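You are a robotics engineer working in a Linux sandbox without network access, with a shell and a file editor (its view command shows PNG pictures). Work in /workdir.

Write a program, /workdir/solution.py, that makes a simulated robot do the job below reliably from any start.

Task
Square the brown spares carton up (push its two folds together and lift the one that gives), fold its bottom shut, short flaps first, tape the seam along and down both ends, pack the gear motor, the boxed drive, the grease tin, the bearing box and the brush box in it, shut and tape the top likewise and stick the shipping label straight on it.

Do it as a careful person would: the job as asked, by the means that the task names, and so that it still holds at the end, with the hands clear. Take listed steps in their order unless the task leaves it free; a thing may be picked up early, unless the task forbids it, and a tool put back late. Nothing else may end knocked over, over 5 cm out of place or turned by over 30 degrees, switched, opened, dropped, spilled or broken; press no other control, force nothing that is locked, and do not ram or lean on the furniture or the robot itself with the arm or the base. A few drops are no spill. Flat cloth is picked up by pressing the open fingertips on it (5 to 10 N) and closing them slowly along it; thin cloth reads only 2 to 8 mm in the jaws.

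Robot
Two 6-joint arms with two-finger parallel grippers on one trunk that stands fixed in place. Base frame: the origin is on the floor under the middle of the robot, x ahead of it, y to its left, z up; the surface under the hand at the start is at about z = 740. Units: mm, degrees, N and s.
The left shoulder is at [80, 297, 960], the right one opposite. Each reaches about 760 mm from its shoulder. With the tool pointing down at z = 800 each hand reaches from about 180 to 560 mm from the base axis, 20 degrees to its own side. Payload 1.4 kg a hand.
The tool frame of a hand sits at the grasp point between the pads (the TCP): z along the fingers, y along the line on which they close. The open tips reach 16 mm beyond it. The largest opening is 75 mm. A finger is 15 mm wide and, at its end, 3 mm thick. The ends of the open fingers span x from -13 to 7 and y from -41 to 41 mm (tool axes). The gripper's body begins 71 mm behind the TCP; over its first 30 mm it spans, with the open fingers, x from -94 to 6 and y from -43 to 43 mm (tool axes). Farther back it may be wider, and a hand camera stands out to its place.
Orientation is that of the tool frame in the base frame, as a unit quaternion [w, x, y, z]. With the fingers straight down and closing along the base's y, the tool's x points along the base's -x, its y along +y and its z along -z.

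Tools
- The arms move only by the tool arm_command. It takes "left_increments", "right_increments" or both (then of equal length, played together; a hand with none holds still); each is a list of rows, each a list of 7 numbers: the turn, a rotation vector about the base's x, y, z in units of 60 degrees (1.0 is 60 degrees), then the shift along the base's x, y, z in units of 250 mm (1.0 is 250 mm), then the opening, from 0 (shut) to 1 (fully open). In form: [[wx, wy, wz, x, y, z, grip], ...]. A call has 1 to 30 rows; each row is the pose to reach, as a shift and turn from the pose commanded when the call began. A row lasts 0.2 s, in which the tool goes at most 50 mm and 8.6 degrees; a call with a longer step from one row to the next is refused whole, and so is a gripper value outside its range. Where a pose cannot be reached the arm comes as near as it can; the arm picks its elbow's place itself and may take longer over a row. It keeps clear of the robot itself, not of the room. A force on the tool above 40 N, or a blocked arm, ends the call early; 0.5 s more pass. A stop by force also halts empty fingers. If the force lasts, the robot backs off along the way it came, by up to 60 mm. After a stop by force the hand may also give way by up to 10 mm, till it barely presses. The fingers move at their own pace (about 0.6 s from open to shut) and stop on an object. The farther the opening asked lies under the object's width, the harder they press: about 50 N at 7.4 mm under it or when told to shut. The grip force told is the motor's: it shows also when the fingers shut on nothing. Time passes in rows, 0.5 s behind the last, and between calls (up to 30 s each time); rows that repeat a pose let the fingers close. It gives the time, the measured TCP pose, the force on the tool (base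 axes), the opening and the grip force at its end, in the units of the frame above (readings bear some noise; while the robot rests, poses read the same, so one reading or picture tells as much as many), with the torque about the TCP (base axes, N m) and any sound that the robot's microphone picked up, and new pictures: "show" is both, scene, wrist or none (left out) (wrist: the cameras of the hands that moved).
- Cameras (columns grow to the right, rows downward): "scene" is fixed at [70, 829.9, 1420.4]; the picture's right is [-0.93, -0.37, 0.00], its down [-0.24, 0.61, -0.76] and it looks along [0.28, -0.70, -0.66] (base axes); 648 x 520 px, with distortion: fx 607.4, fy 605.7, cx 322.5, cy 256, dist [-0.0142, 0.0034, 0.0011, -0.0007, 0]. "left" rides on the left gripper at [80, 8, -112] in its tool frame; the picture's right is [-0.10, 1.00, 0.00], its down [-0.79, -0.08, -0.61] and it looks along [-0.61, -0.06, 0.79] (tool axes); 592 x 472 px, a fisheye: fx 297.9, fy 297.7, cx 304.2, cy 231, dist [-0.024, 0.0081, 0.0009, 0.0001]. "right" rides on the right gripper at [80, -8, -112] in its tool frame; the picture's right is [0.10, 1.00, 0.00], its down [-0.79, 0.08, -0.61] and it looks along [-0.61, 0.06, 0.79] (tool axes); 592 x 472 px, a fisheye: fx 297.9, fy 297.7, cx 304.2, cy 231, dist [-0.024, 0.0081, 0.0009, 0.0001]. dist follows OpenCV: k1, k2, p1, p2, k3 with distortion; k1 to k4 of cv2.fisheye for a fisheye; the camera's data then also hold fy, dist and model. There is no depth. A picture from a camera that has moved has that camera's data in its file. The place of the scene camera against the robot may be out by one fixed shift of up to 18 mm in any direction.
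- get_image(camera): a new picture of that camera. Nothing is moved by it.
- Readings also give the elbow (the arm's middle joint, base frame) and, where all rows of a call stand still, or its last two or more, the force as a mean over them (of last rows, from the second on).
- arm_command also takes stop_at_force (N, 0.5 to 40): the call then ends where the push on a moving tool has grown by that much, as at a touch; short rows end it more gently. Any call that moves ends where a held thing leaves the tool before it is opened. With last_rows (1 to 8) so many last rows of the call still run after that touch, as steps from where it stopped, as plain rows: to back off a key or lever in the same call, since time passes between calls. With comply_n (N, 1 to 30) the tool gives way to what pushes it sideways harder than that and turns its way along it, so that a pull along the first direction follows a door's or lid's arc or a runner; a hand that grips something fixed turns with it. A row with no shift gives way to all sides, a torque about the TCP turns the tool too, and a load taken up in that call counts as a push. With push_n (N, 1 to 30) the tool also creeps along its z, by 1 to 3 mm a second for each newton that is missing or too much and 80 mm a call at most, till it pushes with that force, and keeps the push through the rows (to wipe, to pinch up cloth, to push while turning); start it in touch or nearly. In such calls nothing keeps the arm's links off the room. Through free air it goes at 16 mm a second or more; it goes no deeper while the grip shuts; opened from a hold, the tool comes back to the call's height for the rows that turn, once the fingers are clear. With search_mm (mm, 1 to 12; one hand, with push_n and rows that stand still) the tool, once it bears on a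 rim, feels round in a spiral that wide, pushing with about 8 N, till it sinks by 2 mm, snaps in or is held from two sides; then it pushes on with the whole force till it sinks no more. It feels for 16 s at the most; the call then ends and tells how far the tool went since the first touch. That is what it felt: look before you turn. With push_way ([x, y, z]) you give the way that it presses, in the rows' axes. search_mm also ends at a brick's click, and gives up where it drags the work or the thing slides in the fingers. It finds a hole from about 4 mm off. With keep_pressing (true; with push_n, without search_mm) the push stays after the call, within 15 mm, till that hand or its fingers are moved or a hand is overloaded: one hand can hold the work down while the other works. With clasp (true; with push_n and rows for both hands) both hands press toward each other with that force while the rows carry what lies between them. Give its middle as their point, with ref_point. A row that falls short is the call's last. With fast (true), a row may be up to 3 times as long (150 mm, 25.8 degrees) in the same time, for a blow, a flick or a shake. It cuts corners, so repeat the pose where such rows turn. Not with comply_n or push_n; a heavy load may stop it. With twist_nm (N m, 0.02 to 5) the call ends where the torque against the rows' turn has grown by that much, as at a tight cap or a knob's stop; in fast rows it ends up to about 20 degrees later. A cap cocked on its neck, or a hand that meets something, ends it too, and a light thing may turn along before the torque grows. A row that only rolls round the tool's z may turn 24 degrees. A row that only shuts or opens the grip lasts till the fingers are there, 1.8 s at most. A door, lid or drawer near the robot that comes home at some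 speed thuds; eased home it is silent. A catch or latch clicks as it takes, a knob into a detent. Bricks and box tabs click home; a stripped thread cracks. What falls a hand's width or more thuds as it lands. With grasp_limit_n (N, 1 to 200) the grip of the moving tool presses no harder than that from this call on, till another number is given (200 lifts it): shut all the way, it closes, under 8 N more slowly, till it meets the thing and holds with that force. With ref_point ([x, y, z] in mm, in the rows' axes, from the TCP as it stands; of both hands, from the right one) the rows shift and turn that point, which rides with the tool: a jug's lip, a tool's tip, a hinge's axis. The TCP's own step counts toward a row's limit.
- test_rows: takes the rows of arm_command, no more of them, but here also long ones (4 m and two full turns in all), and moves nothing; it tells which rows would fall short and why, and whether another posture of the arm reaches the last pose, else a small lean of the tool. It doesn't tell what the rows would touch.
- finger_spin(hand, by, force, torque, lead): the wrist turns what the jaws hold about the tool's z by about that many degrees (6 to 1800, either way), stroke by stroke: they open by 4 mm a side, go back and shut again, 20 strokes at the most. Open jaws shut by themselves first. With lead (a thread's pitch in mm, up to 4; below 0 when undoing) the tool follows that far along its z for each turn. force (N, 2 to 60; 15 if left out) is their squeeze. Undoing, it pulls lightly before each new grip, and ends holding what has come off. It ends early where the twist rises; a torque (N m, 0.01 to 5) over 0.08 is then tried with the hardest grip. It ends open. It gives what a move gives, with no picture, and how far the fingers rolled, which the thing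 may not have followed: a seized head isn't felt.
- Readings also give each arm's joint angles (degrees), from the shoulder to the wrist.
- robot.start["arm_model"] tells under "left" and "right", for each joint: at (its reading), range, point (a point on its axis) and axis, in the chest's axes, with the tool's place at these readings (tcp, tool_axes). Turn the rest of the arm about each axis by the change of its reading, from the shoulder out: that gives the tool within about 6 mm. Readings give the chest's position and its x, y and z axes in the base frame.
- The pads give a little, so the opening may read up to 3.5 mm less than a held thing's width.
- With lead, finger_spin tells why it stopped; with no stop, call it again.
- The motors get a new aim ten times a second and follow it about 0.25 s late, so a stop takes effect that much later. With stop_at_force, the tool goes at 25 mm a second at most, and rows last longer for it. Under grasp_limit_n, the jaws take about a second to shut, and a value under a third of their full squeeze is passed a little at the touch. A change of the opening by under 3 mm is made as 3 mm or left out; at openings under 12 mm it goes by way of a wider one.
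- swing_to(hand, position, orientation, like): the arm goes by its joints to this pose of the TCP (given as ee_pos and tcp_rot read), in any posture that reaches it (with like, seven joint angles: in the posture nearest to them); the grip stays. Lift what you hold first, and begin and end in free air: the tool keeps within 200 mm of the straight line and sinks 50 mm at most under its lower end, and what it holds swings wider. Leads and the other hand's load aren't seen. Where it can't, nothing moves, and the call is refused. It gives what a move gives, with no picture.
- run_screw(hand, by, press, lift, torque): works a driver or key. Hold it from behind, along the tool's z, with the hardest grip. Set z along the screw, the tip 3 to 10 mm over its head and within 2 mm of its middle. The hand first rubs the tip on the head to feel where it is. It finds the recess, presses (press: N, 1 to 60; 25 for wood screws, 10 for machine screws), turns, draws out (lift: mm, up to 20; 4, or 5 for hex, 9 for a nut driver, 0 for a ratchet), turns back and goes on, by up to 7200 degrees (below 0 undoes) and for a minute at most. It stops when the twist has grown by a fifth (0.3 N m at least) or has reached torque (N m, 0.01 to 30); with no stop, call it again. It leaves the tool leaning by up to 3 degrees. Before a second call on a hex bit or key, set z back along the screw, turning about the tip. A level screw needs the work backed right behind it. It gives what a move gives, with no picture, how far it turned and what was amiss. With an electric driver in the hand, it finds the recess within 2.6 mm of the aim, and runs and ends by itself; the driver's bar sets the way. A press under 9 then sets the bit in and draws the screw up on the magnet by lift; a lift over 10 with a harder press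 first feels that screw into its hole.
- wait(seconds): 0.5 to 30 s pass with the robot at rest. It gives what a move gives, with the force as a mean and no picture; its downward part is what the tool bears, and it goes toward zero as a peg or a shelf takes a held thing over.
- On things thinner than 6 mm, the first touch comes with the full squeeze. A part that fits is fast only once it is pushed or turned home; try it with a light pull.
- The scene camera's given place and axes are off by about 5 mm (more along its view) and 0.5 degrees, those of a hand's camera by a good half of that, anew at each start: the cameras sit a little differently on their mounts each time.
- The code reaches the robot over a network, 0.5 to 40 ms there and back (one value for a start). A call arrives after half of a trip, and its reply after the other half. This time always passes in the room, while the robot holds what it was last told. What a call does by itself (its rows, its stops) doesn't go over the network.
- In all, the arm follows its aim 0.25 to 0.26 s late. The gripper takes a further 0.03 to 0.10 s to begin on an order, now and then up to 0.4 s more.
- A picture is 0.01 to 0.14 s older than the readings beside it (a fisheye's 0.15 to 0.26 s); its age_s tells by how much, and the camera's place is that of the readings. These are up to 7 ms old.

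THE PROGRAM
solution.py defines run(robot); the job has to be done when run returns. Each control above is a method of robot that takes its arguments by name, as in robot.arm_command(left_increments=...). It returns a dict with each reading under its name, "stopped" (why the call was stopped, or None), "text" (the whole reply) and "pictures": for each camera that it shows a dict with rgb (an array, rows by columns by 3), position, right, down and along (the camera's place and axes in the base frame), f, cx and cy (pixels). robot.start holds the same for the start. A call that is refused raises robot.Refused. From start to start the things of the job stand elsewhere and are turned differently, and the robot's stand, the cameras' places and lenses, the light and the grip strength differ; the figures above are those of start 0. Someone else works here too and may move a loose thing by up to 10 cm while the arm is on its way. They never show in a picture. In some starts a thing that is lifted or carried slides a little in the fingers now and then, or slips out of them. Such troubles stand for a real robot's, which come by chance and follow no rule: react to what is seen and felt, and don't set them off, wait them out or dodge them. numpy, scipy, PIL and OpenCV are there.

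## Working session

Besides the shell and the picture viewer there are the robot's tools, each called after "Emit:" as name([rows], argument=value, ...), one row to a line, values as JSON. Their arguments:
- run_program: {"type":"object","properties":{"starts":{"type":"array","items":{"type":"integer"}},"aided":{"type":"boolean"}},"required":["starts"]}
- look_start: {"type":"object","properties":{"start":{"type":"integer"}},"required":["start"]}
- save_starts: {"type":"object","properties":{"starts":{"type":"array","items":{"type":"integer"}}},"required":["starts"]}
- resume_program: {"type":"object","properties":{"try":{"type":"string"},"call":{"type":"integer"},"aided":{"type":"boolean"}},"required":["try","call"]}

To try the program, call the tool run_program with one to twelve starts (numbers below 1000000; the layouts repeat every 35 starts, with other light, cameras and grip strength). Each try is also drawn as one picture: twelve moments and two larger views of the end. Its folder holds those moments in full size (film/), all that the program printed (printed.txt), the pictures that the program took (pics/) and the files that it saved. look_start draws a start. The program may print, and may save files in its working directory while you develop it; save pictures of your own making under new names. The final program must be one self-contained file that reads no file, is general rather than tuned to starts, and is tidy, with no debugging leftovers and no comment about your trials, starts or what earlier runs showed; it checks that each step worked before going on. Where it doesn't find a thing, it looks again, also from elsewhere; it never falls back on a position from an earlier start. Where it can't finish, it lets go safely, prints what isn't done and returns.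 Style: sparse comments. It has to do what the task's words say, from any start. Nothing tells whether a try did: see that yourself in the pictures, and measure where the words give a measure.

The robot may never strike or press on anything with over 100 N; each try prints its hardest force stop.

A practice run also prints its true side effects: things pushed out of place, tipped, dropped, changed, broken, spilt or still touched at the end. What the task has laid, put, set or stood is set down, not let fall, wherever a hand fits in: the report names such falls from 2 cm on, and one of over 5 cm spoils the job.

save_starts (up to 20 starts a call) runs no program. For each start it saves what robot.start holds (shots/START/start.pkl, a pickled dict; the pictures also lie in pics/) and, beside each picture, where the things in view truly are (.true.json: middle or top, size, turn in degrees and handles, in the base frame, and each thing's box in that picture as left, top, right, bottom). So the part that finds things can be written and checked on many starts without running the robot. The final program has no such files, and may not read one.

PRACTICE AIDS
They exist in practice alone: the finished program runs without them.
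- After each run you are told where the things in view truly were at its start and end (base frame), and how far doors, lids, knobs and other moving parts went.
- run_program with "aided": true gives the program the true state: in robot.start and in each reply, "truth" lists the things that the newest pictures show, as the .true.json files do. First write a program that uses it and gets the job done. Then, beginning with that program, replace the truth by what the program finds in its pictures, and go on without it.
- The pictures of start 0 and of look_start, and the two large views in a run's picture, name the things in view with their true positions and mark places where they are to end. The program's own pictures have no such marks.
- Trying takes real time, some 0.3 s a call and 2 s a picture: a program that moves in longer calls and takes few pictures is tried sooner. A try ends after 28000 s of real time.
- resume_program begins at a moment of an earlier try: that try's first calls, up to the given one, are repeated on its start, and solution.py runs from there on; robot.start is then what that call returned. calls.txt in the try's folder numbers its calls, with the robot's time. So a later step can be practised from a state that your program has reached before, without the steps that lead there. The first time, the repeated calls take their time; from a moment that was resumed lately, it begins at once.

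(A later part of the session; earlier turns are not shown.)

```bash
cd /workdir/src; cat eyes.py; cat dev.py; cat mk.py mkfinal.py
```

```text
# Seeing. A thing is found by its colours, and then its outline is fitted to the edges in the pictures.

def ramp(x, zero, one):
    return np.clip((x - zero) / (one - zero), 0, 1)


def look_up(image, pixels):
    if not pixels.size:
        return np.zeros(pixels.shape[:2] + image.shape[2:])
    return cv2.remap(np.float32(image), np.float32(pixels), None, cv2.INTER_LINEAR)


def stacked(boxes):
    return [np.array(part) for part in zip(*boxes)]


def edge_marks(boxes, step):
    """Points along the boxes' edges, as their box, the axis along the edge, and their place in half sizes."""
    marks = [(i, axis, *np.roll((t, a, b), axis)) for i, (_, _, half) in enumerate(boxes) for axis in range(3)
             for n in [int(2 * half[axis] / step + .5)]
             for t in (2 * np.arange(n) + 1) / max(n, 1) - 1 for a in (-1, 1) for b in (-1, 1)]
    marks = np.array(marks)
    return marks[:, 0].astype(int), marks[:, 1].astype(int), marks[:, 2:]


def marked(boxes, marks):
    middle, axes, half = (part[marks[0]] for part in stacked(boxes))
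    return middle + apply(axes, half * marks[2])


def cast(origin, rays, boxes):
    """How far each ray goes to the first box, and the normal of the face that it meets."""
    middle, axes, half = stacked(boxes)
    start = np.einsum('bi,bij->jb', origin - middle, axes)[:, None]
    slope = 1 / (rays @ axes.transpose(2, 1, 0) + 1e-12)
    centre, reach = -start * slope, half.T[:, None] * np.abs(slope)
    enter = (centre - reach).max(0)
    enter[(enter < 0) | (enter > (centre + reach).min(0))] = 1e6
    ray, box = np.arange(len(rays)), enter.argmin(1)
    return enter[ray, box], axes[box, :, (centre - reach)[:, ray, box].argmax(0)]


class View:
    """A hand camera's picture. `error` is the turn about the TCP and the shift by which the hand is off its readings."""

    def __init__(self, shot):
        self.shot, self.error = shot, np.zeros(6)
        logs = np.log(cv2.GaussianBlur(np.float32(shot['rgb']), (0, 0), .7) + 6)
        middle = logs.shape[1] // 2
        grey = np.median(logs[-50:-7, middle - 40:middle + 50], (0, 1))  # the gripper's body
        r, g, b = np.moveaxis(logs - grey + grey.mean(), -1, 0)
        light, warm, green = (r + g + b) / 3, r - b, g - (r + b) / 2
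        self.tones = np.dstack([light, .7 * warm, green])
        arms = [box for hand, pose in shot['poses'].items() for box in arm_boxes(hand, *pose)]
        self.free = self.uncovered(arms) * (light > 2.4)
        plain = ramp(np.hypot(warm, 2 * green), .45, .25)
        table = vec(*np.meshgrid(np.arange(340, 620, 8), np.arange(-400, 500, 8)), TABLE)
        lights, usable = self.sample(light, table), self.sample(plain * self.free, table) > .9
        mat = np.median(lights[usable]) if usable.sum() > 30 else np.median(light[plain * self.free > .9])
        even = np.float32((np.abs(light - mat) < .3) * plain * self.free)
        mat = mat + cv2.blur(even * (light - mat), (90, 90)) / (cv2.blur(even, (90, 90)) + .02)
        bright = (light - mat) / np.clip(5.56 - mat, .3, .8)
        yellow, red = ramp(green - .2 * warm, .1, .2) * ramp(warm, .8, 1.1), ramp(-green, .1, .3) * ramp(warm, .3, .7)
        tin, blue = ramp(green + .5 * warm, .5, .7) * ramp(warm, .2, 0), ramp(-warm, .4, .8) * ramp(green + .3 * warm, .15, 0)
        cloth = ramp(green - .3 * warm, .08, .2) * ramp(warm, .15, 0) * (1 - blue)
        card = ramp(warm - 1.2 * np.abs(green - .13 * warm), .15, .5) * (1 - yellow) * (1 - red)
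        ground = np.maximum(ramp(np.hypot(warm, 2 * green), .7, .3) * ramp(light - mat, -.6, -.3) * ramp(bright, .45, .15),
                            cloth * (1 - tin) * ramp(bright, .45, .15))
        self.colours = dict(card=card, yellow=yellow, red=red, tin=tin, blue=blue,
                            white=plain * ramp(bright, .35, .7),
                            dark=ramp(np.abs(warm) + np.abs(green), .5, .3) * ramp(mat - light, .35, .7),
                            gun=np.maximum(red, card * ramp(warm, .5, 1.1)),
                            tape=card * ramp(warm, 1.15, 1.45), cloth=cloth, any=1 - ground)

    def uncovered(self, boxes):
        """The part of the picture that none of the boxes covers."""
        free, (eye, axes) = np.ones(self.tones.shape[:2], np.uint8), self.camera()
        for box in boxes:
            points = marked([box], edge_marks([box], max(box[2]) / 2.5))
            ahead = points[unit(points - eye) @ axes[:, 2] > .15]
            if len(ahead) > 2 and gaps(eye, 0, [box]) > 5:
                cv2.fillConvexPoly(free, cv2.convexHull(np.int32(self.project(ahead))), 0)
        return np.float32(cv2.erode(free, np.ones((5, 5), np.uint8)))

    def camera(self, error=None):
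        error = self.error if error is None else error
        R = rot(error[:3], norm(error[:3]))
        return self.shot['pivot'] + R @ (self.shot['position'] - self.shot['pivot']) + error[3:], R @ self.shot['axes']

    def project(self, points, error=None):
        (place, axes), shot = self.camera(error), self.shot
        x, y, z = np.moveaxis((points - place) @ axes, -1, 0)
        r = np.hypot(x, y) + 1e-9
        angle = np.minimum(np.arctan2(r, z), 1.7)
        scale = angle * np.polyval([*shot['dist'][3::-1], 1], angle ** 2) / r
        return vec(shot['cx'] + shot['f'] * scale * x, shot['cy'] + shot['fy'] * scale * y)

    def sample(self, image, points):
        """The picture at a grid of points."""
        return look_up(image, self.project(points))


class Fit:
    """Fits a thing's outline, and if `loose` the hands' errors too, to the edges in some views."""

    def __init__(self, views, thing, spread, loose=True, others=()):
        self.views, self.guess, self.others = views, thing, list(others)
        self.trust = np.linalg.inv(block_diag(np.diag(np.square(spread)),
                                              views[0].shot['calibration'].expected(views) * (1 if loose else 1e-8)))
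        self.prior = np.concatenate([np.zeros(len(spread))] + [view.error for view in views])
        self.x, self.count, self.value = self.prior.copy(), len(spread), 0
        self.marks = edge_marks(thing.outline(), 9 if thing.name in SPREADS else 4)
        colour = 'card' if thing.name in SPREADS else {'tape gun': 'gun', 'label feeder': 'white'}.get(thing.name, 'any')
        self.images = [np.float32(np.dstack([view.colours[colour], view.tones])) for view in views]

    @property
    def thing(self):
        return self.guess.varied(self.x[:self.count])

    @property
    def errors(self):
        return self.x[self.count:].reshape(-1, 6)

    def settled(self):
        """The views, with the errors that this fit has found in them."""
        for view, error in zip(self.views, self.errors):
            view.error = error
        return self.views

    def edges(self, reach):
        """For each view: the marks in sight, their normals and weights, and how like an edge it looks along the normals."""
        boxes = self.thing.outline()
        points, along = marked(boxes, self.marks), stacked(boxes)[1][self.marks[0], :, self.marks[1]]
        for view, error, image in zip(self.views, self.errors, self.images):
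            eye = view.camera(error)[0]
            rays, far = unit(points - eye), norm(points - eye)
            seen = np.flatnonzero(cast(eye, rays, boxes + self.others)[0] > far - 1)
            across = unit(np.cross(rays[seen], along[seen]))
            (a, faces_a), (b, faces_b) = (cast(eye, unit(rays[seen] + s * .004 * across), boxes) for s in (1, -1))
            side = 1.0 * (a < 1e6) - (b < 1e6)
            pixels = view.project(points[seen], error)
            tangent = unit(view.project(points[seen] + along[seen], error) - pixels)
            normal = tangent[:, ::-1] * (1, -1)
            normal *= np.sign(dot(normal, view.project(points[seen] + across, error) - pixels))[:, None]
            inner = (np.abs(dot(faces_a, faces_b)) < .8) | (np.abs(a - b) > .04 * far[seen]) | (self.guess.name == 'gear motor')
            keep = (side != 0) | (a < 1e6) & inner
            lines = pixels[:, None] + np.arange(-reach - 2, reach + 3)[:, None] * normal[:, None]
            free = look_up(view.free, lines)
            keep &= free[:, reach:reach + 5].all(1)
            line = look_up(image, lines)
            step = .4 * (line[:, 4:] - line[:, :-4]) + .6 * (line[:, 3:-1] - line[:, 1:-3])
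            step = step * (free[:, 4:] * free[:, :-4])[..., None]
            contrast = norm(step[..., 1:])
            contrast = contrast / (contrast + .1)
            like = np.where(side[:, None] == 0, contrast, .7 * np.maximum(side[:, None] * step[..., 0], 0) + .3 * contrast)
            like = np.maximum(like, .8 * contrast * (self.guess.name in GREYISH))
            weight = np.where(side == 0, .4, 1) * norm(np.cross(rays[seen], along[seen]))
            yield seen[keep], normal[keep], weight[keep], like[keep]

    def support(self):
        """How much of the outline the pictures bear out: as a sum in which the rest counts against it, and as a share."""
        weight, like = (np.concatenate(part) for part in zip(*((w, like.max(1)) for _, _, w, like in self.edges(1))))
        return weight @ (like - .4), weight @ (like > .45) / (weight.sum() + 2)

    def refine(self, widths=(22, 15, 10, 7, 5, 3.5, 2.5, 2, 1.5)):
        for width in widths:
            reach, steps = int(2 * width + 1), .2 * np.eye(len(self.x))
            moved = [marked(self.guess.varied((self.x + step)[:self.count]).outline(), self.marks)
                     for step in (0 * self.x, *steps[:self.count])]
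            slopes, offsets, weights = [], [], []
            for k, (seen, normal, weight, like) in enumerate(self.edges(reach)):
                view, error, rows = self.views[k], self.errors[k], np.arange(len(seen))
                peak = (like[:, 1:-1] >= like[:, :-2]) & (like[:, 1:-1] > like[:, 2:])
                vote = peak * like[:, 1:-1] ** 2 * np.exp(-.5 * (np.arange(1 - reach, reach) / width) ** 2)
                best = vote.argmax(1)
                before, at, after = (like[rows, best + i] for i in range(3))
                offsets.append(best + 1 - reach + np.clip((after - before) / (4 * at - 2 * before - 2 * after + 1e-6), -.5, .5))
                weights.append(weight * vote[rows, best])
                pixels, slope = view.project(moved[0][seen], error), np.zeros((len(seen), len(self.x)))
                for i in range(self.count):
                    slope[:, i] = dot(view.project(moved[i + 1][seen], error) - pixels, normal) / .2
                for i in range(6):
                    nudged = view.project(moved[0][seen], error + .2 * np.eye(6)[i])
                    slope[:, self.count + 6 * k + i] = dot(nudged - pixels, normal) / .2
                slopes.append(slope)
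            J, r, w = (np.concatenate(part) for part in (slopes, offsets, weights))
            scale, change = max(1, width / 3), 0 * self.x
            for _ in range(5):
                Jw = J.T * w / (1 + ((r - J @ change) / scale / 1.5) ** 2) / scale ** 2 / 4
                self.certainty = Jw @ J + self.trust
                change = np.linalg.solve(self.certainty, Jw @ r - self.trust @ (self.x - self.prior))
            self.x = self.x + change
        return self

    def scan(self, i, values):
        """Tries values for one of the thing's numbers and keeps the best."""
        def support(value):
            self.x[i] = value
            return self.support()[0] - .12 * min(abs(value), 30)

        self.x[i] = self.prior[i] = max(values, key=support)


# How far a guess of the carton may be out: in x, y and turn, then in shear and in its flaps.
SPREADS = {'flat carton': (25, 25, 10), 'tube': (25, 25, 10, 8),
           'lying carton': (25, 25, 10, 1), 'carton': (25, 25, 10, 3, 12, 12, 12, 12)}
FINE = (5, 3.5, 2.5, 2, 1.5)
GREYISH = {'gear motor': 'white', 'grease tin': 'any'}  # things that are much like the mat, and what shows their place
GRID = vec(*np.meshgrid(np.arange(100, 840, 4.0), np.arange(-760, 720, 4.0), indexing='ij'), TABLE)
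# For each thing: its colour, and the height at which that shows best.
LOOKS = {'flat carton': ('card', 10), 'tape gun': ('red', 45), 'label feeder': ('white', 75), 'boxed drive': ('white', 30),
         'bearing box': ('blue', 20), 'brush box': ('yellow', 18), 'grease tin': ('tin', 26), 'gear motor': ('dark', 39)}


def from_above(views, colour, height=0, others=()):
    """How much of a colour the views show on a level plane over the GRID, leaving out what other things account for."""
    points, masks = GRID + height * Z, [view.free * view.uncovered(others) for view in views]
    steep = [unit(view.camera()[0] - points)[..., 2] ** 3 for view in views]
    shown = sum(w * view.sample(view.colours[colour] * mask, points) for view, mask, w in zip(views, masks, steep))
    return shown / (sum(w * view.sample(mask, points) for view, mask, w in zip(views, masks, steep)) + .05)


def footprint_fills(views, thing, others, turns):
    """For each turn of a thing and each place on the GRID: how well its colour fills its footprint and no more."""
    name, (colour, height) = thing.name, LOOKS[thing.name]
    own, shape = (np.float32(from_above(views, c, height, others)) for c in (colour, GREYISH.get(name, colour)))
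    offsets = np.arange(-70, 71) * 4.0
    points = vec(*np.meshgrid(offsets, offsets, indexing='ij'), TABLE + height)
    for az in turns:
        parts = [(c, R, half + 50 * Z) for c, R, half in thing.put((0, 0), az).outline()]
        gap, whole = gaps(points, 0, parts[-1:] if name == 'gear motor' else parts), gaps(points, 0, parts) < 0
        inside, ring, whole = (np.float32(part / part.sum()) for part in (gap < 0, (gap > 6) & (gap < 30), whole))
        fits, painted = cv2.filter2D(shape, -1, inside - ring), 4 * cv2.filter2D(own, -1, whole)
        yield np.minimum(fits, painted)


def lid_fills(views, others):
    """From above the tin shows no paint, but the white label in the middle of its lid."""
    r = 4 * np.hypot(*np.mgrid[-8:9, -8:9])
    inside, ring = (np.float32(part / part.sum()) for part in (r < 15, (r > 21) & (r < 31)))
    return .7 * cv2.filter2D(np.float32(from_above(views, 'white', 40, others)), -1, inside - 1.5 * ring)


def red_cap(fit):
    """How plainly the cap on the motor's shaft shows where the fit has it."""
    points = fit.thing.at(*np.meshgrid(np.arange(40, 57, 2), np.arange(-6, 7, 2)), 23)
    return max(np.percentile(look_up(view.colours['red'] * view.free, view.project(points, error)), 85)
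               for view, error in zip(fit.views, fit.errors))


def find(views, sought, others, allowed, known=False, loose=True):
    """The best fit of a thing among others, or None if nothing looks like it. If its last place is `known`, that is tried too."""
    name, period = sought.name, sought.period
    turns = np.arange(0, period, 12) - 90.0
    fills = allowed * np.maximum(list(footprint_fills(views, sought, others, turns)),
                                 lid_fills(views, others) if known and name == 'grease tin' else 0)
< truncated lines 259-334 >
...he gun's roller is seen, by the tape that runs round it."""
    aside, up = np.meshgrid(np.arange(-64, 65.0), np.arange(-50, 51.0))
    image = view.sample(view.colours['tape'] * view.free, guess + vec(0, aside, up) @ A.T)
    inside = (np.abs(aside) < 24) & (np.abs(up + 2) < 11)
    ring = (np.abs(aside) < 34) & (np.abs(up + 7) < 16) & ~inside
    near = (np.abs(aside) < 32) & (np.abs(up) < 26)
    fill = near * cv2.filter2D(image, -1, np.float32(inside / inside.sum() - ring / ring.sum()))
    NOTE('roller', fill.max())
    return vec(0, aside.flat[fill.argmax()], up.flat[fill.argmax()]) if fill.max() > .4 else None


def is_taped(views, carton):
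    """Whether the seam is of a warmer colour than the flaps beside it, over all its length."""
    points = carton.lid(np.linspace(-100, 100, 9)[:, None], vec(-8, 0, 8, -60, -45, 45, 60))
    tones = [view.sample(view.tones[..., 1], points) for view in views]
    warmer = np.max([np.median(tone[:, :3], 1) - np.median(tone[:, 3:], 1) for tone in tones], 0)
    return carton.flaps[1::2].mean() > 68 and warmer.min() > .15


def is_labelled(views, carton):
    points = carton.lid(*np.meshgrid(np.arange(-116, 117, 4), np.arange(-82, 83, 4)))
    return max(view.sample(view.colours['white'], points).sum() for view in views) * 16 > .35 * LABEL[0] * LABEL[1]


import pickle, base64, json, sys, time
import builtins
OUT = []
def print(*a, end='\n', loud=False):
    OUT.append(' '.join(map(str, a)) + end)
    if loud: builtins.print(*a)
np.set_printoptions(precision=1, suppress=True, linewidth=200)
PARTS = {'left wall': ((-116.7,0,0), None), 'right wall': ((116.7,0,0), None), 'back wall': ((0,0,81.7), None), 'carton': ((0,0,-81.7), None)}
for e_, s_ in (('bottom', -1), ('top', 1)):
    PARTS.update({'left %s flap' % e_: ((-116.7,46.7*s_,0), (0,0,-s_)), 'right %s flap' % e_: ((116.7,46.7*s_,0), (0,0,s_)),
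                  'front %s flap' % e_: ((0,50.5*s_,-81.7), (s_,0,0)), 'back %s flap' % e_: ((0,50.5*s_,81.7), (-s_,0,0))})
def merged(shots):
    return {t['name'].replace('brown spares ', '').replace('carton ', '').replace('red ', ''): t for s in shots for t in s['truth'] or []}
def cpose(t):
    M, W = [], []
    for k, v in t.items():
        if k in PARTS:
            p, a = PARTS[k]
            if a is None: M.append(p); W.append(v['centre'])
            else:
                for s in (-50, 50): M.append(vec(*p) + s * vec(*a)); W.append(vec(*v['pivot']) + s * vec(*v['axis']))
    M, W = np.array(M, float), np.array(W, float)
    if len(M) < 3: return None
    R = Rotation.align_vectors(W - W.mean(0), M - M.mean(0))[0].as_matrix()
    return W.mean(0) - R @ M.mean(0), R
def true_thing(name, t):
    az = t['yaw'] + (0 if name == 'tape gun' else 90)
    return Thing(name, t['centre'], wrap(az, 180) if name != 'tape gun' else az)
def true_flat(t):
    k = next(k for k in ('left wall', 'back wall', 'right wall') if k in t); az = azimuth(-vec(*t[k]['axis']))
    if 'carton' in t: az = t['carton']['yaw'] + 90
    return Thing('flat carton', vec(*t[k]['centre']) - {'l': 116, 'b': -79.5, 'r': -115.5}[k[0]] * heading(az + 90), az)
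def true_carton(t, old):
    c, A = cpose(t); end = 'top' if A[2, 1] > 0 else 'bottom'
    az = old.az + wrap(azimuth(A[:, 0]) - old.az, 180)
    new = Carton(c, az, old.hinge, old.flaps)
    for name, way in (('left', -A[:, 0]), ('right', A[:, 0]), ('front', -A[:, 2]), ('back', A[:, 2])):
        if '%s %s flap' % (name, end) in t: new.flaps[new.facing(way)] = t['%s %s flap' % (name, end)]['now']
    return new
def describe(t):
    r = cpose(t)
    if r is None: return 'unseen'
    c, A = r; w = [v['now'] for k, v in t.items() if k.endswith('t wall')][:1]
    fl = ' '.join('%s=%d' % (''.join(x[0] for x in k.split()[:2]), v['now']) for k, v in sorted(t.items()) if 'flap' in k and abs(v['now']) > 2)
    return 'c%s az%.0f tip%.0f lean%.0f w%s %s' % (np.round(c), wrap(azimuth(A[:, 2]) + 45, 180) + 45, np.degrees(np.arccos(np.clip(-A[2, 1], -1, 1))), np.degrees(np.arcsin(A[2, 2])), w, fl)


class DevArms(Arms):
    def picture(self, hand):
        s = Arms.picture(self, hand); s['truth'] = self.read.get('truth'); s['time'] = self.read['time_s']; s['tag'] = LOG['tag']
        LOG['shots'].append(dict(s, calibration=dict(vars(s['calibration'])), rgb=cv2.imencode('.png', s['rgb'])[1], belief=pickle.dumps(plain(LOG['job']))))
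        return s
    def ask(self, control, **args):
        t0 = time.time(); r = Arms.ask(self, control, **args); LOG['wall'][control] = LOG['wall'].get(control, 0) + time.time() - t0
        for ln in r.get('text', '').split('\n'):
            if (ln.split(':')[0] not in r or ' hand ' in ln.split(':')[0] or 'sound' in ln or ln.startswith('stopped')) and 'joints allow' not in ln and ln.strip() and ln != 'taken':
                print('   >> %.0f' % r['time_s'], ln[:220])
        return r


def plain(job):
    def pack(v):
        if isinstance(v, Thing): return ('#', type(v).__name__, dict(vars(v)))
        if isinstance(v, list): return [pack(x) for x in v]
        return {k: pack(x) for k, x in v.items()} if isinstance(v, dict) else v
    return pack({k: v for k, v in vars(job).items() if k not in ('arms', 'load')})
def unpack(v):
    if isinstance(v, tuple) and len(v) == 3 and isinstance(v[0], str) and v[0] == '#':
        o = object.__new__(globals()[v[1]]); o.__dict__.update(v[2]); o.__dict__.setdefault('size', SIZES.get(o.name)); return o
    if isinstance(v, list): return [unpack(x) for x in v]
    return {k: unpack(x) for k, x in v.items()} if isinstance(v, dict) else v
LOG = dict(shots=[], marks=[], tag='', wall={}, step='')


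class Dev(Job):
    def __init__(self, robot):
        Job.__init__(self, robot); self.arms = DevArms(robot); LOG['job'] = self
    def note(self, *a):
        if a and isinstance(a[0], str) and a[0] == 'AGAIN':
            import traceback; e = a[1]; print('AGAIN t=%.0f' % self.arms.read['time_s'], LOG['step'], str(e)[:110], [f.name + ':%d' % f.lineno for f in traceback.extract_tb(e.__traceback__)][1:4], loud=True)
            LOG['again'] = LOG.get('again', 0) + 1
            if LOG['again'] > PATIENCE: raise Failed('out of patience')
            return
        print(' ', *[np.round(x, 1) if isinstance(x, float) else x for x in a])
    def watch(self, tag='', cam='scene'):
        if not WATCH: return
        t = merged([dict(truth=self.arms.ask('get_image', camera=cam).get('truth')) if cam == 'scene' else self.arms.picture(cam)])
        if cam == 'right' and 'handles' in t.get('tape gun', {}):
            g = t['tape gun']; p, R = self.arms.pose('right'); G = R @ self.gun_grip.T
            print('  ~', tag, 'gun in hand: centre', (vec(*g['centre']) - p) @ G + HANDLE - 29 * Z, 'handle', (vec(*g['handles'][0]) - p) @ G + HANDLE - vec(-93.4, -17, 29), self.arms.opening('right'), self.arms.read['right_finger_force']); return t
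        print('  ~', tag, describe(t), *[('%s%s' % (h[0], np.round(self.arms.pose(h)[0] - self.arms.aim(h)[0]))) for h in HANDS])
        return t
    def views(self, *hands):
        LOG['tag'] = sys._getframe(1).f_code.co_name + '/' + sys._getframe(2).f_code.co_name
        if SETTLE and LOG['tag'].startswith(('look', 'confirm')):
            a = self.arms.ask('get_image', camera=hands[0])['pictures'][hands[0]]; self.arms.ask('wait', seconds=.5); v = Job.views(self, *hands); b = v[0].shot
            g = [np.float32(cv2.cvtColor(s['rgb'], cv2.COLOR_RGB2GRAY))[:330] for s in (a, b)]; print('  settle', np.round(cv2.phaseCorrelate(*g)[0], 1), end=';'); return v
        return Job.views(self, *hands)
    def survey(self):
        Job.survey(self); t = merged(LOG['shots'])
        if t: print('  corner', self.corner[:2], *[compare(v, t) for v in self.things.values()])
    def best(self, hand, *a, **k):
        x, room = Job.best(self, hand, *a, **k); print('  ' + sys._getframe(1).f_code.co_name, hand[0], x, round(room)); return x, room
    def update_carton(self, views, *a):
        g = self.carton; fit = Job.update_carton(self, views, *a); t = merged([v.shot for v in views]); c = self.carton
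        print('  seen' if fit else '  UNSEEN', 'moved', np.round(c.centre - g.centre)[:2], round(c.az - g.az), compare(c, t), 'sh%.0f' % getattr(c, 'shear', 0), np.round(getattr(c, 'flaps', [])), '|', describe(t))
        if 'label' in LOG['step'] and 'shipping label' in t and cpose(t):
            T = true_carton(t, c); print('    label', (vec(*t['shipping label']['centre']) - T.centre) @ rot(Z, T.az), t['shipping label']['yaw'] + 90 - T.az, t['shipping label']['foot_top_z'])
        if 'pack' in LOG['step'] and cpose(t):
            T = true_carton(t, c)
            for k in GOODS:
                if k not in self.things and k in t and (k in LOG['step'] or 'brush' in LOG['step']): print('    IN', k, np.round((vec(*t[k]['centre']) - T.centre) @ rot(Z, T.az - 90) - vec(*SLOTS[k], 7 + SIZES[k][2] / 2)), t[k]['yaw'], {a: v for a, v in t[k].items() if 'tilt' in a or 'lean' in a})
        return fit
    def spot(self, name, views, *a):
        g = self.things[name]; ok = Job.spot(self, name, views, *a); c = self.things[name]
        print('  spot' if ok else '  UNSPOTTED', 'moved', np.round(c.centre - g.centre)[:2], round(c.az - g.az), compare(c, merged([v.shot for v in views])))
        return ok
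    def roller_miss(self, roller):
        seen = Job.roller_miss(self, roller); t = merged(LOG['shots'][-1:]); g = t.get('tape gun', {}); G = self.arms.pose('right')[1] @ self.gun_grip.T; err = None
        if 'handles' in g:
            d = unit(vec(*g['handles'][0]) - vec(*g['centre'])); e = unit(G @ vec(-93.4, -17, 0))
            T = rot(np.cross(e, d), np.degrees(np.arccos(e @ d))) @ G; c = self.carton; A = rot(Z, c.az); now = cpose(t)
            err = (vec(*g['centre']) + T @ vec(141, -50, 0) - c.lid(*roller) + ((c.centre - now[0]) * (1, 1, 0) if now else 0)) @ A
        print('  aim', seen, 'true', err); return seen


def compare(c, t):
    try:
        if c.name == 'label feeder': l = t['shipping label']; T = true_thing(c.name, dict(l, centre=vec(*l['centre']) + 26 * heading(l['yaw'] + 90)))
        elif c.name == 'flat carton': T = true_flat(t)
        elif c.name == 'carton': T = true_carton(t, c)
        elif c.name == 'tube': p, A = cpose(t); T = Thing('tube', p, azimuth(A[:, 1]))
        elif c.name == 'lying carton': p, A = cpose(t); T = Thing('tube', p + 38.5 * A[:, 1], azimuth(-A[:, 1]))
        else: T = true_thing(c.name, t[c.name])
    except Exception: return c.name[:4] + '?'
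    return '%s(%d,%d,%d)' % (c.name[:4], *np.round(c.centre - T.centre)[:2], round(wrap(c.az - T.az, 180 if c.name == 'carton' else min(180, c.period))))


def NOTE(*a):
    if a[0] != 'find' or a[2] < .5 or a[3] < .3: print('   ', *['%.2f' % x if isinstance(x, (float, np.floating)) else x for x in a], end=';')


def run(robot):
    job = Dev(robot); first = 0
    if RESUME:
        first, state, job.arms.sent, *cal = pickle.loads(base64.b64decode(RESUME)); job.__dict__.update(unpack(state)); job.arms.calibration.__dict__.update(*cal)
    try:
        for k, (name, *step) in enumerate(job.steps() + job.tidying()):
            if first <= k < LAST:
                LOG["tag"] = LOG["step"] = name; print('[%d] %s t=%.0f' % (k, name, job.arms.read['time_s'])); job.attempt(*step)
                LOG['marks'].append((k + 1, job.arms.read['time_s'], pickle.dumps((k + 1, plain(job), job.arms.sent, dict(vars(job.arms.calibration))))))
    except Failed as e:
        import traceback; print('FAILED', LOG['step'], str(e)[:110], [f.name + ':%d' % f.lineno for f in traceback.extract_tb(e.__traceback__)][1:4], loud=True)
    finally:
        print('offsets', *job.arms.calibration.offsets)
        print('wall', {k: round(v) for k, v in LOG['wall'].items()}, 'cpu %.0f' % time.process_time())
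        open('log.txt', 'w').write(''.join(OUT))
        pickle.dump({k: v for k, v in LOG.items() if k != 'job'}, open('log.pkl', 'wb'))
#!/usr/bin/env python3
# mk.py [-r RUN STEP] [-l LAST] [-w] [extra.py]: builds the practice solution.py
import sys,glob,pickle,base64,os,py_compile
os.chdir('/workdir/src'); a=sys.argv[1:]; res=''; last=99
if '-r' in a:
    i=a.index('-r'); d=sorted(glob.glob('/workdir/runs/%s*'%a[i+1]))[0]; m=[m for m in pickle.load(open(d+'/log.pkl','rb'))['marks'] if m[0]==int(a[i+2])][0]
    res=base64.b64encode(m[2]).decode(); print(d.split('/')[-1],'call',[l.split()[0] for l in open(d+'/calls.txt') if l.split()[0].isdigit() and abs(float(l.split()[1])-m[1])<.06][-1])
if '-l' in a: last=int(a[a.index('-l')+1])
fs=[f for f in ('core.py','arms.py','world.py','eyes.py','job.py','dev.py') if os.path.exists(f)]+[f for f in a if f.endswith('.py')]
open('/workdir/solution.py','w').write(''.join(open(f).read() for f in fs)+'\nRESUME=%r\nLAST=%d\nWATCH=%r\nSETTLE=%r\nPATIENCE=%d\n'%(res,last,'-w' in a,'-s' in a,int(a[a.index('-p')+1]) if '-p' in a else 4))
py_compile.compile('/workdir/solution.py',doraise=True)
#!/usr/bin/env python3
# builds the final solution.py (or the file given) and lists unused names
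import re,ast,sys,os,builtins,py_compile
os.chdir('/workdir/src'); out=sys.argv[1] if sys.argv[1:] else '/workdir/solution.py'
src=''.join(open(f).read() for f in ('core.py','arms.py','world.py','eyes.py','job.py','final.py'))
src=''.join(l for l in src.splitlines(True) if not re.match(r'\s*(self\.note|self\.watch|NOTE)\(',l))
open(out,'w').write(src); py_compile.compile(out,doraise=True); T=ast.parse(src)
loads=lambda n:{x.id for x in ast.walk(n) if isinstance(x,ast.Name) and isinstance(x.ctx,ast.Load)}
stores=lambda n:{x.id for x in ast.walk(n) if isinstance(x,ast.Name) and isinstance(x.ctx,ast.Store)}|{a.arg for x in ast.walk(n) if isinstance(x,ast.arguments) for a in x.args+[x.vararg,x.kwarg] if a}|{x.name for x in ast.walk(n) if isinstance(x,(ast.FunctionDef,ast.ClassDef,ast.ExceptHandler)) and x is not n and x.name}
attrs={x.attr for x in ast.walk(T) if isinstance(x,ast.Attribute) and isinstance(x.ctx,ast.Load)}
imports={(a.asname or a.name) for x in T.body if isinstance(x,(ast.Import,ast.ImportFrom)) for a in x.names}
glob_=imports|{x.name for x in T.body if isinstance(x,(ast.FunctionDef,ast.ClassDef))}|{n for x in T.body if isinstance(x,ast.Assign) for t in x.targets for n in stores(t)}
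print('unused globals',glob_-loads(T)-{'run'})
for top in T.body:
    for f in (top.body if isinstance(top,ast.ClassDef) else [top]):
        if isinstance(f,ast.FunctionDef):
            u=stores(f)-loads(f)-{'_','self'}; m=loads(f)-stores(f)-glob_-set(dir(builtins))
            if u or m: print(f.name,'unused',u,'missing',m)
            if f is not top and f.name not in attrs and not f.name.startswith('__'): print('unused method',f.name)
print('unused attrs',{x.attr for x in ast.walk(T) if isinstance(x,ast.Attribute) and isinstance(x.ctx,ast.Store)}-attrs)
L=src.split('\n'); print(len(L),'lines; longest',max(map(len,L)),'; over 140:',sum(len(l)>140 for l in L))
```

```bash
cd /workdir/src; cat world.py; sed -n 1,80p core.py; ls /workdir/runs | tail -40
```

```text
# The things of the job. Sizes are given along their own direction, across it, and upward.

GOODS = ('gear motor', 'boxed drive', 'grease tin', 'bearing box', 'brush box')
SIZES = {'gear motor': (102, 40, 40), 'boxed drive': (85, 50, 32), 'grease tin': (50, 50, 40), 'bearing box': (42, 42, 28),
         'brush box': (56, 36, 22), 'label feeder': (118, 120, 75), 'flat carton': (261, 392, 13), 'tube': (261, 237, 167),
         'lying carton': (185, 167, 237)}
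PERIODS = {'tape gun': 360, 'gear motor': 360, 'grease tin': 1}
GUN_PARTS = (((-92, -17, 29), (61, 14, 15)), ((30, 9, 29), (60, 54, 29)), ((117, -33, 29), (37, 30, 29)))
LABEL, LABEL_ASIDE = vec(114, 76, 0), 36.0
HALF = vec(118.5, 83.5, 0)
FLAP = 80.0
STANDING, UPRIGHT, FLOOR = 921.5, 841.0, 747.0
# Where each of the goods is to lie, from the carton's middle: away from the robot, and to its left.
SLOTS = dict(zip(GOODS, ((42, -58), (38, 58), (-36, -74), (-36, 72), (-34, 0))))
LEANS = np.arange(-25, 66, 5.0)
SQUEEZE = dict(zip(GOODS, (30, 16, 22, 14, 12)))


def drum(centre, radius, height):
    return [(centre, (radius * .983, radius * .263, height / 2), rot(Z, turn)) for turn in range(0, 180, 30)]


OUTLINES = {'gear motor': [((-15.5, 0, 19.5), (23.5, 19, 19), EYE),
                           ((23, 0, 20), (15, 19.5, 19.5), EYE), ((-12, 0, 39), (12, 14, .3), EYE)],
            'grease tin': drum((0, 0, 20), 25, 40),
            'tape gun': [((-93, -17, 29), (60, 11, 13), EYE)] + drum((37, 8, 29), 53, 48),
            'label feeder': [((-26, 0, 75), (57, 38, .2), EYE)],
            'flat carton': [((0, 0, 7), (132, 196.5, .4), rot(-X, 1))]}


class Thing:
    def __init__(self, name, centre, az, base=TABLE):
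        self.name, self.centre, self.az, self.size = name, vec(centre[0], centre[1], base), az, SIZES.get(name)

    @property
    def period(self):
        """The turn after which it looks the same."""
        return PERIODS.get(self.name) or (90 if self.size[0] == self.size[1] else 180)

    def put(self, centre, az, base=TABLE):
        thing = copy(self)
        thing.centre, thing.az = vec(centre[0], centre[1], base), az
        return thing

    def rolled(self):
        thing = copy(self)
        thing.size = self.size[0], self.size[2], self.size[1]
        return thing

    def at(self, u, v=0, z=0):
        return self.centre + apply(rot(Z, self.az), vec(u, v, z))

    def boxes(self):
        if self.name == 'tape gun':
            return [(self.at(*c), rot(Z, self.az), vec(*half)) for c, half in GUN_PARTS]
        label = [(self.at(-26, 0, 75), rot(Z, self.az), LABEL / 2 + (6, 6, 5))] if self.name == 'label feeder' else []
        size = vec(*self.size)
        return [(self.at(0, 0, size[2] / 2), rot(Z, self.az), size / 2)] + label

    def outline(self):
        """The boxes that make up what a camera sees of the thing."""
        if self.name not in OUTLINES:
            return self.boxes()
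        return [(self.at(*c), rot(Z, self.az) @ axes, vec(*half)) for c, half, axes in OUTLINES[self.name]]

    def varied(self, x):
        return self.put(self.centre[:2] + x[:2], self.az + x[2], self.centre[2])


class Carton(Thing):
    """The carton on end. Its direction is that of the seam; even flaps are the short ones, and 90 degrees is shut."""
    taped = labelled = False

    def __init__(self, centre, az, hinge, flaps=(0, 0, 0, 0)):
        super().__init__('carton', centre, az)
        self.hinge, self.flaps, self.shear = hinge, np.array(flaps, float), 0.0

    def out(self, k):
        return heading(self.az + 90 * k)

    def facing(self, way):
        return max(range(4), key=lambda k: self.out(k) @ way)

    def slot(self, thing):
        """One of the goods as it is to lie in the carton."""
        far = self.az + 90 * self.facing(X)
        return thing.put(self.centre + rot(Z, far) @ vec(*SLOTS[thing.name], 0), far + 90, FLOOR)

    def lid(self, u=0, v=0, up=0):
        """A place on the shut flaps."""
        return self.at(u, v, self.hinge - TABLE + 3.5 + up)

    def crease(self, k):
        return self.centre + (HALF[k % 2] - 1.8) * self.out(k) + (self.hinge - TABLE - 3.8 * (1 - k % 2)) * Z

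    def boxes(self, thick=1.8):
        """Walls and flaps; what they are made thicker by is added outside."""
        boxes = []
        for k in range(4):
            R, top, width = rot(Z, self.az + 90 * k + self.shear * (1 - k % 2)), self.crease(k), HALF[1 - k % 2]
            top = self.centre + rot(Z, self.shear * (k % 2)) @ (top - self.centre)
            F = R @ rot(-Y, self.flaps[k])
            boxes += [(top - (top[2] - TABLE) / 2 * Z + (thick - 1.8) * R[:, 0], R, vec(thick, width, (top[2] - TABLE) / 2)),
                      (top + F @ vec(thick - 1.8, 0, FLAP / 2), F, vec(thick, width - 5, FLAP / 2))]
        return boxes

    def varied(self, x):
        carton = super().varied(x)
        carton.shear, carton.flaps = self.shear + x[3], self.flaps + x[4:]
        return carton

    def outline(self):
        bottom = [(self.at(0, 0, 4), rot(Z, self.az), vec(117, 82, 3))] if self.hinge == UPRIGHT else []
        return self.boxes() + bottom


class Lying(Thing):
    """The carton on its side with an open end toward the robot: the tube on a long wall, or the taped one on a short wall."""
    shear = 0.0

    def outline(self):
        length, _, height = self.size
        erect = Carton((0, 0), *((90, STANDING) if self.name == 'tube' else (0, UPRIGHT)))
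        erect.shear = self.shear
        A = rot(Z, self.az) @ rot(-Y, 90)
        return [(self.at(length / 2, 0, height / 2 * cos(self.shear)) + A @ (c - TABLE * Z), A @ R, half)
                for c, R, half in erect.outline()]

    def varied(self, x):
        thing = super().varied(x)
        thing.shear = self.shear + x[3]
        return thing


# Squaring, in the flat carton's axes. A hand chooses its lean and its place along the fold: the least, the most and the best.
FOLD_CHOICE = (-5, -30), (40, 20), (8, -5)


def stopping(angle, lean, start):
    """The shut left fingertips and their axes. At this slant their upper edge meets the fold between its two layers."""
    return start, rot(-X, 35.0 + 0 * angle) @ aimed(0, lean)


def lifting(angle, lean, start):
    """The middle between the open right fingertips, and their axes: one is on the rising fold, the other over the top wall."""
    aside, depth = np.interp(angle, (74, 90, 112, 136), (0, 6, 13, 24)), np.interp(angle, (30, 88), (0, 5))
    R = rot(X, 16.0 + 0 * angle) @ aimed(0, lean)
    return start + vec(0, 162 * (cos(2) - cos(angle)) - aside, 162 * (sin(angle) - sin(2)) - depth) + 35 * R[..., 1], R


def fold_poses(hand, x):
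    if hand == 'left':
        return tipped(*stopping(vec(2, 90, 90), x[:, :1], vec(x[:, 1:], vec(206, 204, 170), 3)))[:2]
    return tipped(*lifting(vec(2, 45, 90), x[:, :1], vec(x[:, 1:], vec(-212, -198, -198), 3)))[:2]


# The tape gun: where it is held, its roller and its centre of mass, and its shape as balls.
HANDLE, ROLLER, GUN_MASS = vec(-55, -17, 20), vec(141, -50, 29), vec(20, -10, 29)
GUN_WEIGHT, ROLLER_RADIUS = 3.8, 13.0
GUN_BALLS = np.array([(x, -17, 29, 17) for x in range(-138, -30, 26)]
                     + [(37 + 26 * cos(a), 8 + 26 * sin(a), 29, 29) for a in range(0, 360, 45)]
                     + [(x, y, z, 14) for x, y in ((95, -18), (95, -45), (118, -22), (141, -50), (141, -14))
                        for z in (14, 44)], float)
WORKING_GRIP = aimed(180, 0)
"""Set up the brown spares carton, tape its bottom, pack it, tape its top and label it."""
import re
from contextlib import suppress
from copy import copy
from functools import partial
from itertools import product

import cv2
import numpy as np
from scipy.linalg import block_diag
from scipy.spatial.transform import Rotation

X, Y, Z = EYE = np.eye(3)
HANDS = ('left', 'right')
SIDE = {'left': 1, 'right': -1}
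OTHER = {'left': 'right', 'right': 'left'}
TABLE = 740.0
TIP = 16.0
LIMITS = np.array([[-148, 173], [-88, 118], [24, 175], [-88, 88], [2, 178], [-118, 118]], float)
STIFFNESS = np.array([80, 80, 80, 10, 10, 10.0])  # N m per radian


class Failed(Exception):
    """A step did not work."""


class Moved(Failed):
    """A thing has been seen in another place than the one that was planned for."""


# Geometry. Most of these functions take whole batches.

def vec(*a):
    return np.stack(np.broadcast_arrays(*a), -1).astype(float)


def dot(a, b):
    return (a * b).sum(-1)


def norm(a):
    return np.sqrt(dot(a, a))


def unit(a):
    return a / np.maximum(norm(a), 1e-9)[..., None]


def sin(deg):
    return np.sin(np.radians(deg))


def cos(deg):
    return np.cos(np.radians(deg))


def heading(deg):
    return vec(cos(deg), sin(deg), 0)


def azimuth(a):
    return np.degrees(np.arctan2(a[..., 1], a[..., 0]))


def wrap(deg, period=360):
    return (deg + period / 2) % period - period / 2


def rot(axis, deg):
    w = unit(axis) * np.radians(deg)[..., None]
    return Rotation.from_rotvec(w.reshape(-1, 3)).as_matrix().reshape(*w.shape, 3)


def turn_between(A, B):
    """The rotation vector, in degrees, that takes A to B."""
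    return Rotation.from_matrix(B @ np.swapaxes(A, -1, -2)).as_rotvec(degrees=True)


def apply(R, a):
    return dot(R, np.asarray(a)[..., None, :])
111_start0
111_start1
111_start10
111_start11
111_start12
111_start2
111_start3
111_start5
111_start6
111_start7
111_start8
111_start9
112_start48
112_start49
112_start50
112_start51
112_start52
112_start54
112_start55
112_start56
112_start58
112_start61
112_start62
112_start64
113_start70
113_start71
113_start72
113_start73
113_start74
113_start75
113_start76
113_start77
113_start78
113_start79
113_start80
113_start81
114_start75
114_start78
115_start78
116_start75
```

```bash
cd /workdir/src; sed -n 255,336p eyes.py; cat ../dev/vt.py; cat ../dev/lab4.py; ls ../dev; grep -n "def hand_balls" -A22 core.py; grep -n "def aimed" -A8 core.py
```

```text
    name, period = sought.name, sought.period
    turns = np.arange(0, period, 12) - 90.0
    fills = allowed * np.maximum(list(footprint_fills(views, sought, others, turns)),
                                 lid_fills(views, others) if known and name == 'grease tin' else 0)
    starts, left = [sought] * known, fills.copy()
    for _ in range(12 if name == 'gear motor' else 5):
        k, i, j = np.unravel_index(left.argmax(), left.shape)
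        starts.append(sought.put(GRID[i, j], turns[k]))
        left[np.abs(wrap(turns - turns[k], period)) < 30, max(i - 3, 0):i + 4, max(j - 3, 0):j + 4] = 0

    def fill(thing):
        return fills[np.abs(wrap(turns - thing.az, period)) < 15][:, norm(GRID - thing.centre) < 18].max(initial=0)

    def worth(fit):
        expected = known and norm(fit.thing.centre - sought.centre) < 25 and abs(wrap(fit.thing.az - sought.az, period)) < 20
        return fit.support()[1] + fill(fit.thing) + .15 * expected + .4 * (name == 'gear motor' and red_cap(fit))

    widths = (30, 22, 15, 10, 7) if name in SPREADS else (15, 10, 7) if loose else (7,)
    fit = max((Fit(views, thing, (30, 30, 15), loose, others).refine(widths + FINE) for thing in starts), key=worth)
    fit.value, share, boxes = worth(fit), fit.support()[1], fit.thing.outline()
    inner = marked([(c, R, .6 * half) for c, R, half in boxes], edge_marks(boxes, 10))
    painted = max(view.sample(view.colours[LOOKS[name][0]], inner[None]).mean() for view in views)
    NOTE('find', name, share, fill(fit.thing), painted)
    return fit if share > .35 and (fill(fit.thing) > .2 or known and (painted > .3 or fit.value > .87)) else None


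def table_corner(views):
    """The table's near right corner, from where its green cloth begins."""
    cloth = cv2.blur(from_above(views, 'cloth'), (3, 3))
    front, right = (np.argmax(line[4:] - line[:-4] - .002 * np.arange(len(line) - 4)) + 2 for line in (
        cloth[:80].mean(1) / cloth[:80].mean(1).max(), cloth[60:130, :90].mean(0)))
    return GRID[front, right]


def on_table(points, corner):
    """How far points lie inside the working part of the table."""
    x, y, _ = np.moveaxis(points - corner, -1, 0)
    return np.minimum(np.minimum(x, 500 - x), y)


def find_all(flat):
    """The table's corner, and whichever things can be found in the views to which the flat carton was fitted."""
    views = flat.settled()
    corner, things = table_corner(views), {'carton': flat.thing}
    for name in list(LOOKS)[1:]:
        others = [box for thing in things.values() for box in thing.boxes()]
        fit = find(views, Thing(name, corner, 0), others, on_table(GRID, corner) > -20, loose=False)
        if fit:
            things[name] = fit.thing
    return corner, things


def displaced(views, guess):
    """The guess, shifted and turned to where it covers the most card."""
    boxes = guess.outline()
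    points = marked(boxes, edge_marks(boxes, 60)) - guess.centre
    tries = vec(*np.meshgrid(*[np.arange(-130, 131, 13)] * 2, np.arange(-32, 33, 8))).reshape(-1, 3)
    points = guess.centre + (tries * (1, 1, 0))[:, None] + points @ np.swapaxes(rot(Z, tries[:, 2]), 1, 2)
    cover = sum(view.sample(cv2.blur(view.colours['card'] * view.free + .5 * (1 - view.free), (15, 15)), points).mean(1)
                for view in views)
    return guess.varied(np.concatenate([tries[cover.argmax()], 0 * np.array(SPREADS[guess.name][3:])]))


def fit_carton(views, guess, others):
    """The best of several fits of the carton, begun round the guess or, failing that, farther off."""
    def fitted(start, first):
        fit = Fit(views, start, SPREADS[guess.name], others=others).refine(first + (7, 5))
        for i in range(4, fit.count):
            fit.scan(i, np.arange(-70, 106, 5) - guess.flaps[i - 4])
        return fit.refine((7,) + FINE)

    fits = [fitted(guess, first) for first in ((15, 10), (36, 28, 22, 15, 10))]
    if max(fit.support()[1] for fit in fits) < .8:
        fits += [fitted(displaced(views, guess), first) for first in ((15, 10), (36, 28, 22, 15, 10))]
    NOTE('fit', guess.name, max(fits, key=lambda fit: fit.support()[0]).support()[1])
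    return max(fits, key=lambda fit: fit.support()[0])


def tape_end(view, guess, A):
    """How far to the side of and above a guessed place the gun's roller is seen, by the tape that runs round it."""
    aside, up = np.meshgrid(np.arange(-64, 65.0), np.arange(-50, 51.0))
    image = view.sample(view.colours['tape'] * view.free, guess + vec(0, aside, up) @ A.T)
import os; os.environ['OMP_NUM_THREADS']=os.environ['OPENBLAS_NUM_THREADS']='1'
import glob,pickle,time,sys
for f in ('core','arms','world','eyes','job','dev'): exec(open('/workdir/src/%s.py'%f).read())
cv2.setNumThreads(1)
def view(s,cal=None):
    s=dict(s,rgb=cv2.imdecode(s['rgb'],1))
    if 'calibration' not in s or cal:
        cal=cal or Calibration(); h=s['hand']
        if 'calibration' in s:
            old=Calibration(); old.__dict__.update(s['calibration']); i=HANDS.index(h)
            rd={k:(*old.command(k,*v[:2],0)[:2],v[2]) for k,v in s['poses'].items()}; p,R=s['poses'][h][:2]
            s=dict(s,poses=rd,position=rd[h][0]+rd[h][1]@(R.T@(s['position']-p)-old.offsets[i,6:]))
        s=cal.placed(s,h,s['poses'][h][:2]); s['poses']={k:(*cal.true(k,*v[:2]),v[2]) for k,v in s['poses'].items()}
    else:
        c=Calibration(); c.__dict__.update(s['calibration']); s['calibration']=c
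    return View(s)
def shots(run,tag=None):
    return [s for d in sorted(glob.glob('/workdir/runs/%s'%run+('' if '_' in run else '*')+'/log.pkl')) for s in pickle.load(open(d,'rb'))['shots'] if tag in (None,s['tag'])]
def belief(s):
    b=unpack(pickle.loads(s['belief']))
    for t in b['things'].values():
        if isinstance(t,Carton) and not hasattr(t,'shear'): t.shear=0.
    return b
def draw(fits,k=1,crop=None):
    ims={}
    for f in fits:
        P=marked(f.thing.outline(),f.marks)
        for v,e,(seen,n,w,like) in zip(f.views,f.errors,f.edges(1)):
            im=ims.setdefault(id(v),cv2.resize(np.uint8(v.shot['rgb'][...,::-1]*(.6+.4*v.free[...,None])),None,fx=k,fy=k,interpolation=cv2.INTER_CUBIC if k>=1 else cv2.INTER_AREA))
            for p,l in zip(v.project(P[seen],e),like.max(1)): cv2.circle(im,tuple(np.int32(((p+.5)*k-.5)*8)),8,(255,255,0) if l>.45 else (0,0,255),-1,8,3)
    return [np.ascontiguousarray(im[::-1,::-1]) for im in ims.values()]
def sheet(ims,c,name='/tmp/m.png'):
    ims=list(ims)
    while len(ims)%c: ims.append(ims[0]*0)
    cv2.imwrite(name,np.vstack([np.hstack(ims[i:i+c]) for i in range(0,len(ims),c)]))
print=builtins.print
exec(open('/workdir/dev/vt.py').read())
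from scipy.optimize import least_squares
ims=[];ims2=[];out=[]
for r in [d.split('/')[-1] for r in ('111','112','114') for d in sorted(glob.glob('/workdir/runs/%s*'%r))]:
    A=shots(r); S=[s for s in A if s['tag'].startswith('roller_miss')]
    s=S[-1]; v=view(s); p,R,o=s['poses']['left']; K=4; tips=[]
    card=cv2.resize(v.tones[...,1],None,fx=K,fy=K,interpolation=cv2.INTER_CUBIC)
    im=cv2.resize(v.shot['rgb'][...,::-1].copy(),None,fx=K,fy=K,interpolation=cv2.INTER_CUBIC)
    P=p+vec(7,vec(-1,1)*(o/2+1),16)@R.T
    for q in (v.project(P)+.5)*K:
        x,y=np.int32(q); w=card[y-60:y+90,x-70:x+70]; m=np.uint8(w<.55*np.median(w[:15]))
        n,lab=cv2.connectedComponents(m); k=np.bincount(lab[-1][lab[-1]>0],minlength=2).argmax(); ys,xs=np.nonzero(lab==k); top=ys.min()
        t=vec(xs[ys<top+8].mean()+x-70,top+y-60); tips.append(t/K-.5); cv2.circle(im,tuple(np.int32(t)),6,(0,255,0),-1); cv2.circle(im,(x,y),6,(0,0,255),-1)
    e=least_squares(lambda e:(v.project(P-R@e)-tips).ravel(),np.zeros(3)); off=vec(*s['calibration']['offsets'][0,6:])
    print(r[4:],'camera off belief',e.x,'off nominal',e.x+off,'%.1f'%e.cost); out.append(e.x)
    ims.append(cv2.resize(im[150*K:250*K,190*K:410*K],None,fx=.35,fy=.35,interpolation=cv2.INTER_AREA))
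    for s in [s for s in A if s['tag'].startswith('stick_label')][:1]: ims2.append(cv2.resize(view(s).shot['rgb'][20:260,170:430,::-1],None,fx=1,fy=1))
print(np.mean(out,0),np.std(out,0))
for I,f,c in ((ims,'m',5),(ims2,'n',6)):
    while len(I)%c: I.append(0*I[0])
    cv2.imwrite('/tmp/%s.png'%f,np.vstack([np.hstack(I[i:i+c]) for i in range(0,len(I),c)]))
L.py
camerr.py
cart.py
closetest.py
dry.py
dryall.sh
drypatch.py
e1.py
e10.py
e11.py
e12.py
e13.py
e14.py
e15.py
e16.py
e17.py
e18.py
e19.py
e2.py
e20.py
e21.py
e22.py
e23.py
e24.py
e3.py
e4.py
e5.py
e6.py
e7.py
e8.py
e9.py
errs.py
flex.py
flip.py
fold.py
geo.py
gunlib.py
kin.py
lab.py
lab2.py
lab3.py
lab4.py
lastpics.py
lay.py
legs.py
lib0.py
mk.sh
mont.py
opt.py
optl.py
ortho.py
plan.py
pr.sh
rect.py
replay.py
resume.py
rs.py
s1.py
s10.py
s11.py
s12.py
s13.py
s14.py
s2.py
s3.py
s4.py
s5.py
s6.py
s7.py
s8.py
s9.py
sh.py
shape.py
sil.py
sq.py
sub.py
survey.py
survtest.py
t1.py
tapescan.py
top.py
trk.py
vt.py
wrapl.py
x1.py
x2.py
174:def hand_balls(opening, fingers=True):
175-    """The gripper as balls (x, y, z, radius) in the tool's axes."""
176-    one = FINGER + (0, opening / 2, 0, 0)
177-    return np.vstack([one, one * (1, -1, 1, 1), PALM]) if fingers else PALM
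178-
179-
180-def arm_balls(hand, q, balls):
181-    """Centres and radii of the given balls, which ride on the tool, and of those of the arm."""
182-    p, R, at, axes = chain(hand, q)
183-    up = -SIDE[hand] * axes[..., 4, :]
184-    shoulder, elbow, wrist, w = (at[..., k, :] for k in (1, 2, 3, 4))
185-    links = [(w + t * up, 31) for t in (15, -15, -45, -70)] + [(wrist + t * axes[..., 3, :], 33) for t in (-15, 15)]
186-    links += [(wrist + t * (elbow - wrist), 37) for t in np.linspace(.15, 1, 6)]
187-    links += [(elbow + t * (shoulder - elbow), 42) for t in (.2, .4, .6)]
188-    centres = np.concatenate([p[..., None, :] + balls[:, :3] @ np.swapaxes(R, -1, -2), np.stack([c for c, _ in links], -2)], -2)
189-    return centres, np.concatenate([balls[:, 3], [r for _, r in links]])
190-
191-
192-def block(centre, az, size):
193-    """An upright box on the table, as middle, axes and half sizes."""
194-    return vec(centre[0], centre[1], TABLE + size[2] / 2), rot(Z, az), np.array(size) / 2
195-
196-
91:def aimed(az, tilt, roll=0):
92-    """Fingers leaning from straight down toward az; with no roll the camera is underneath."""
93-    return rot(Z, az) @ rot(-Y, tilt) @ frame(-Z, -X) @ rot(Z, roll)
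94-
95-
96-def search(score, lo, hi, size=240, rounds=7, first=None):
97-    """Maximises a batched score within bounds."""
98-    rng = np.random.default_rng(1)
99-    lo, hi = np.asarray(lo, float), np.asarray(hi, float)
```

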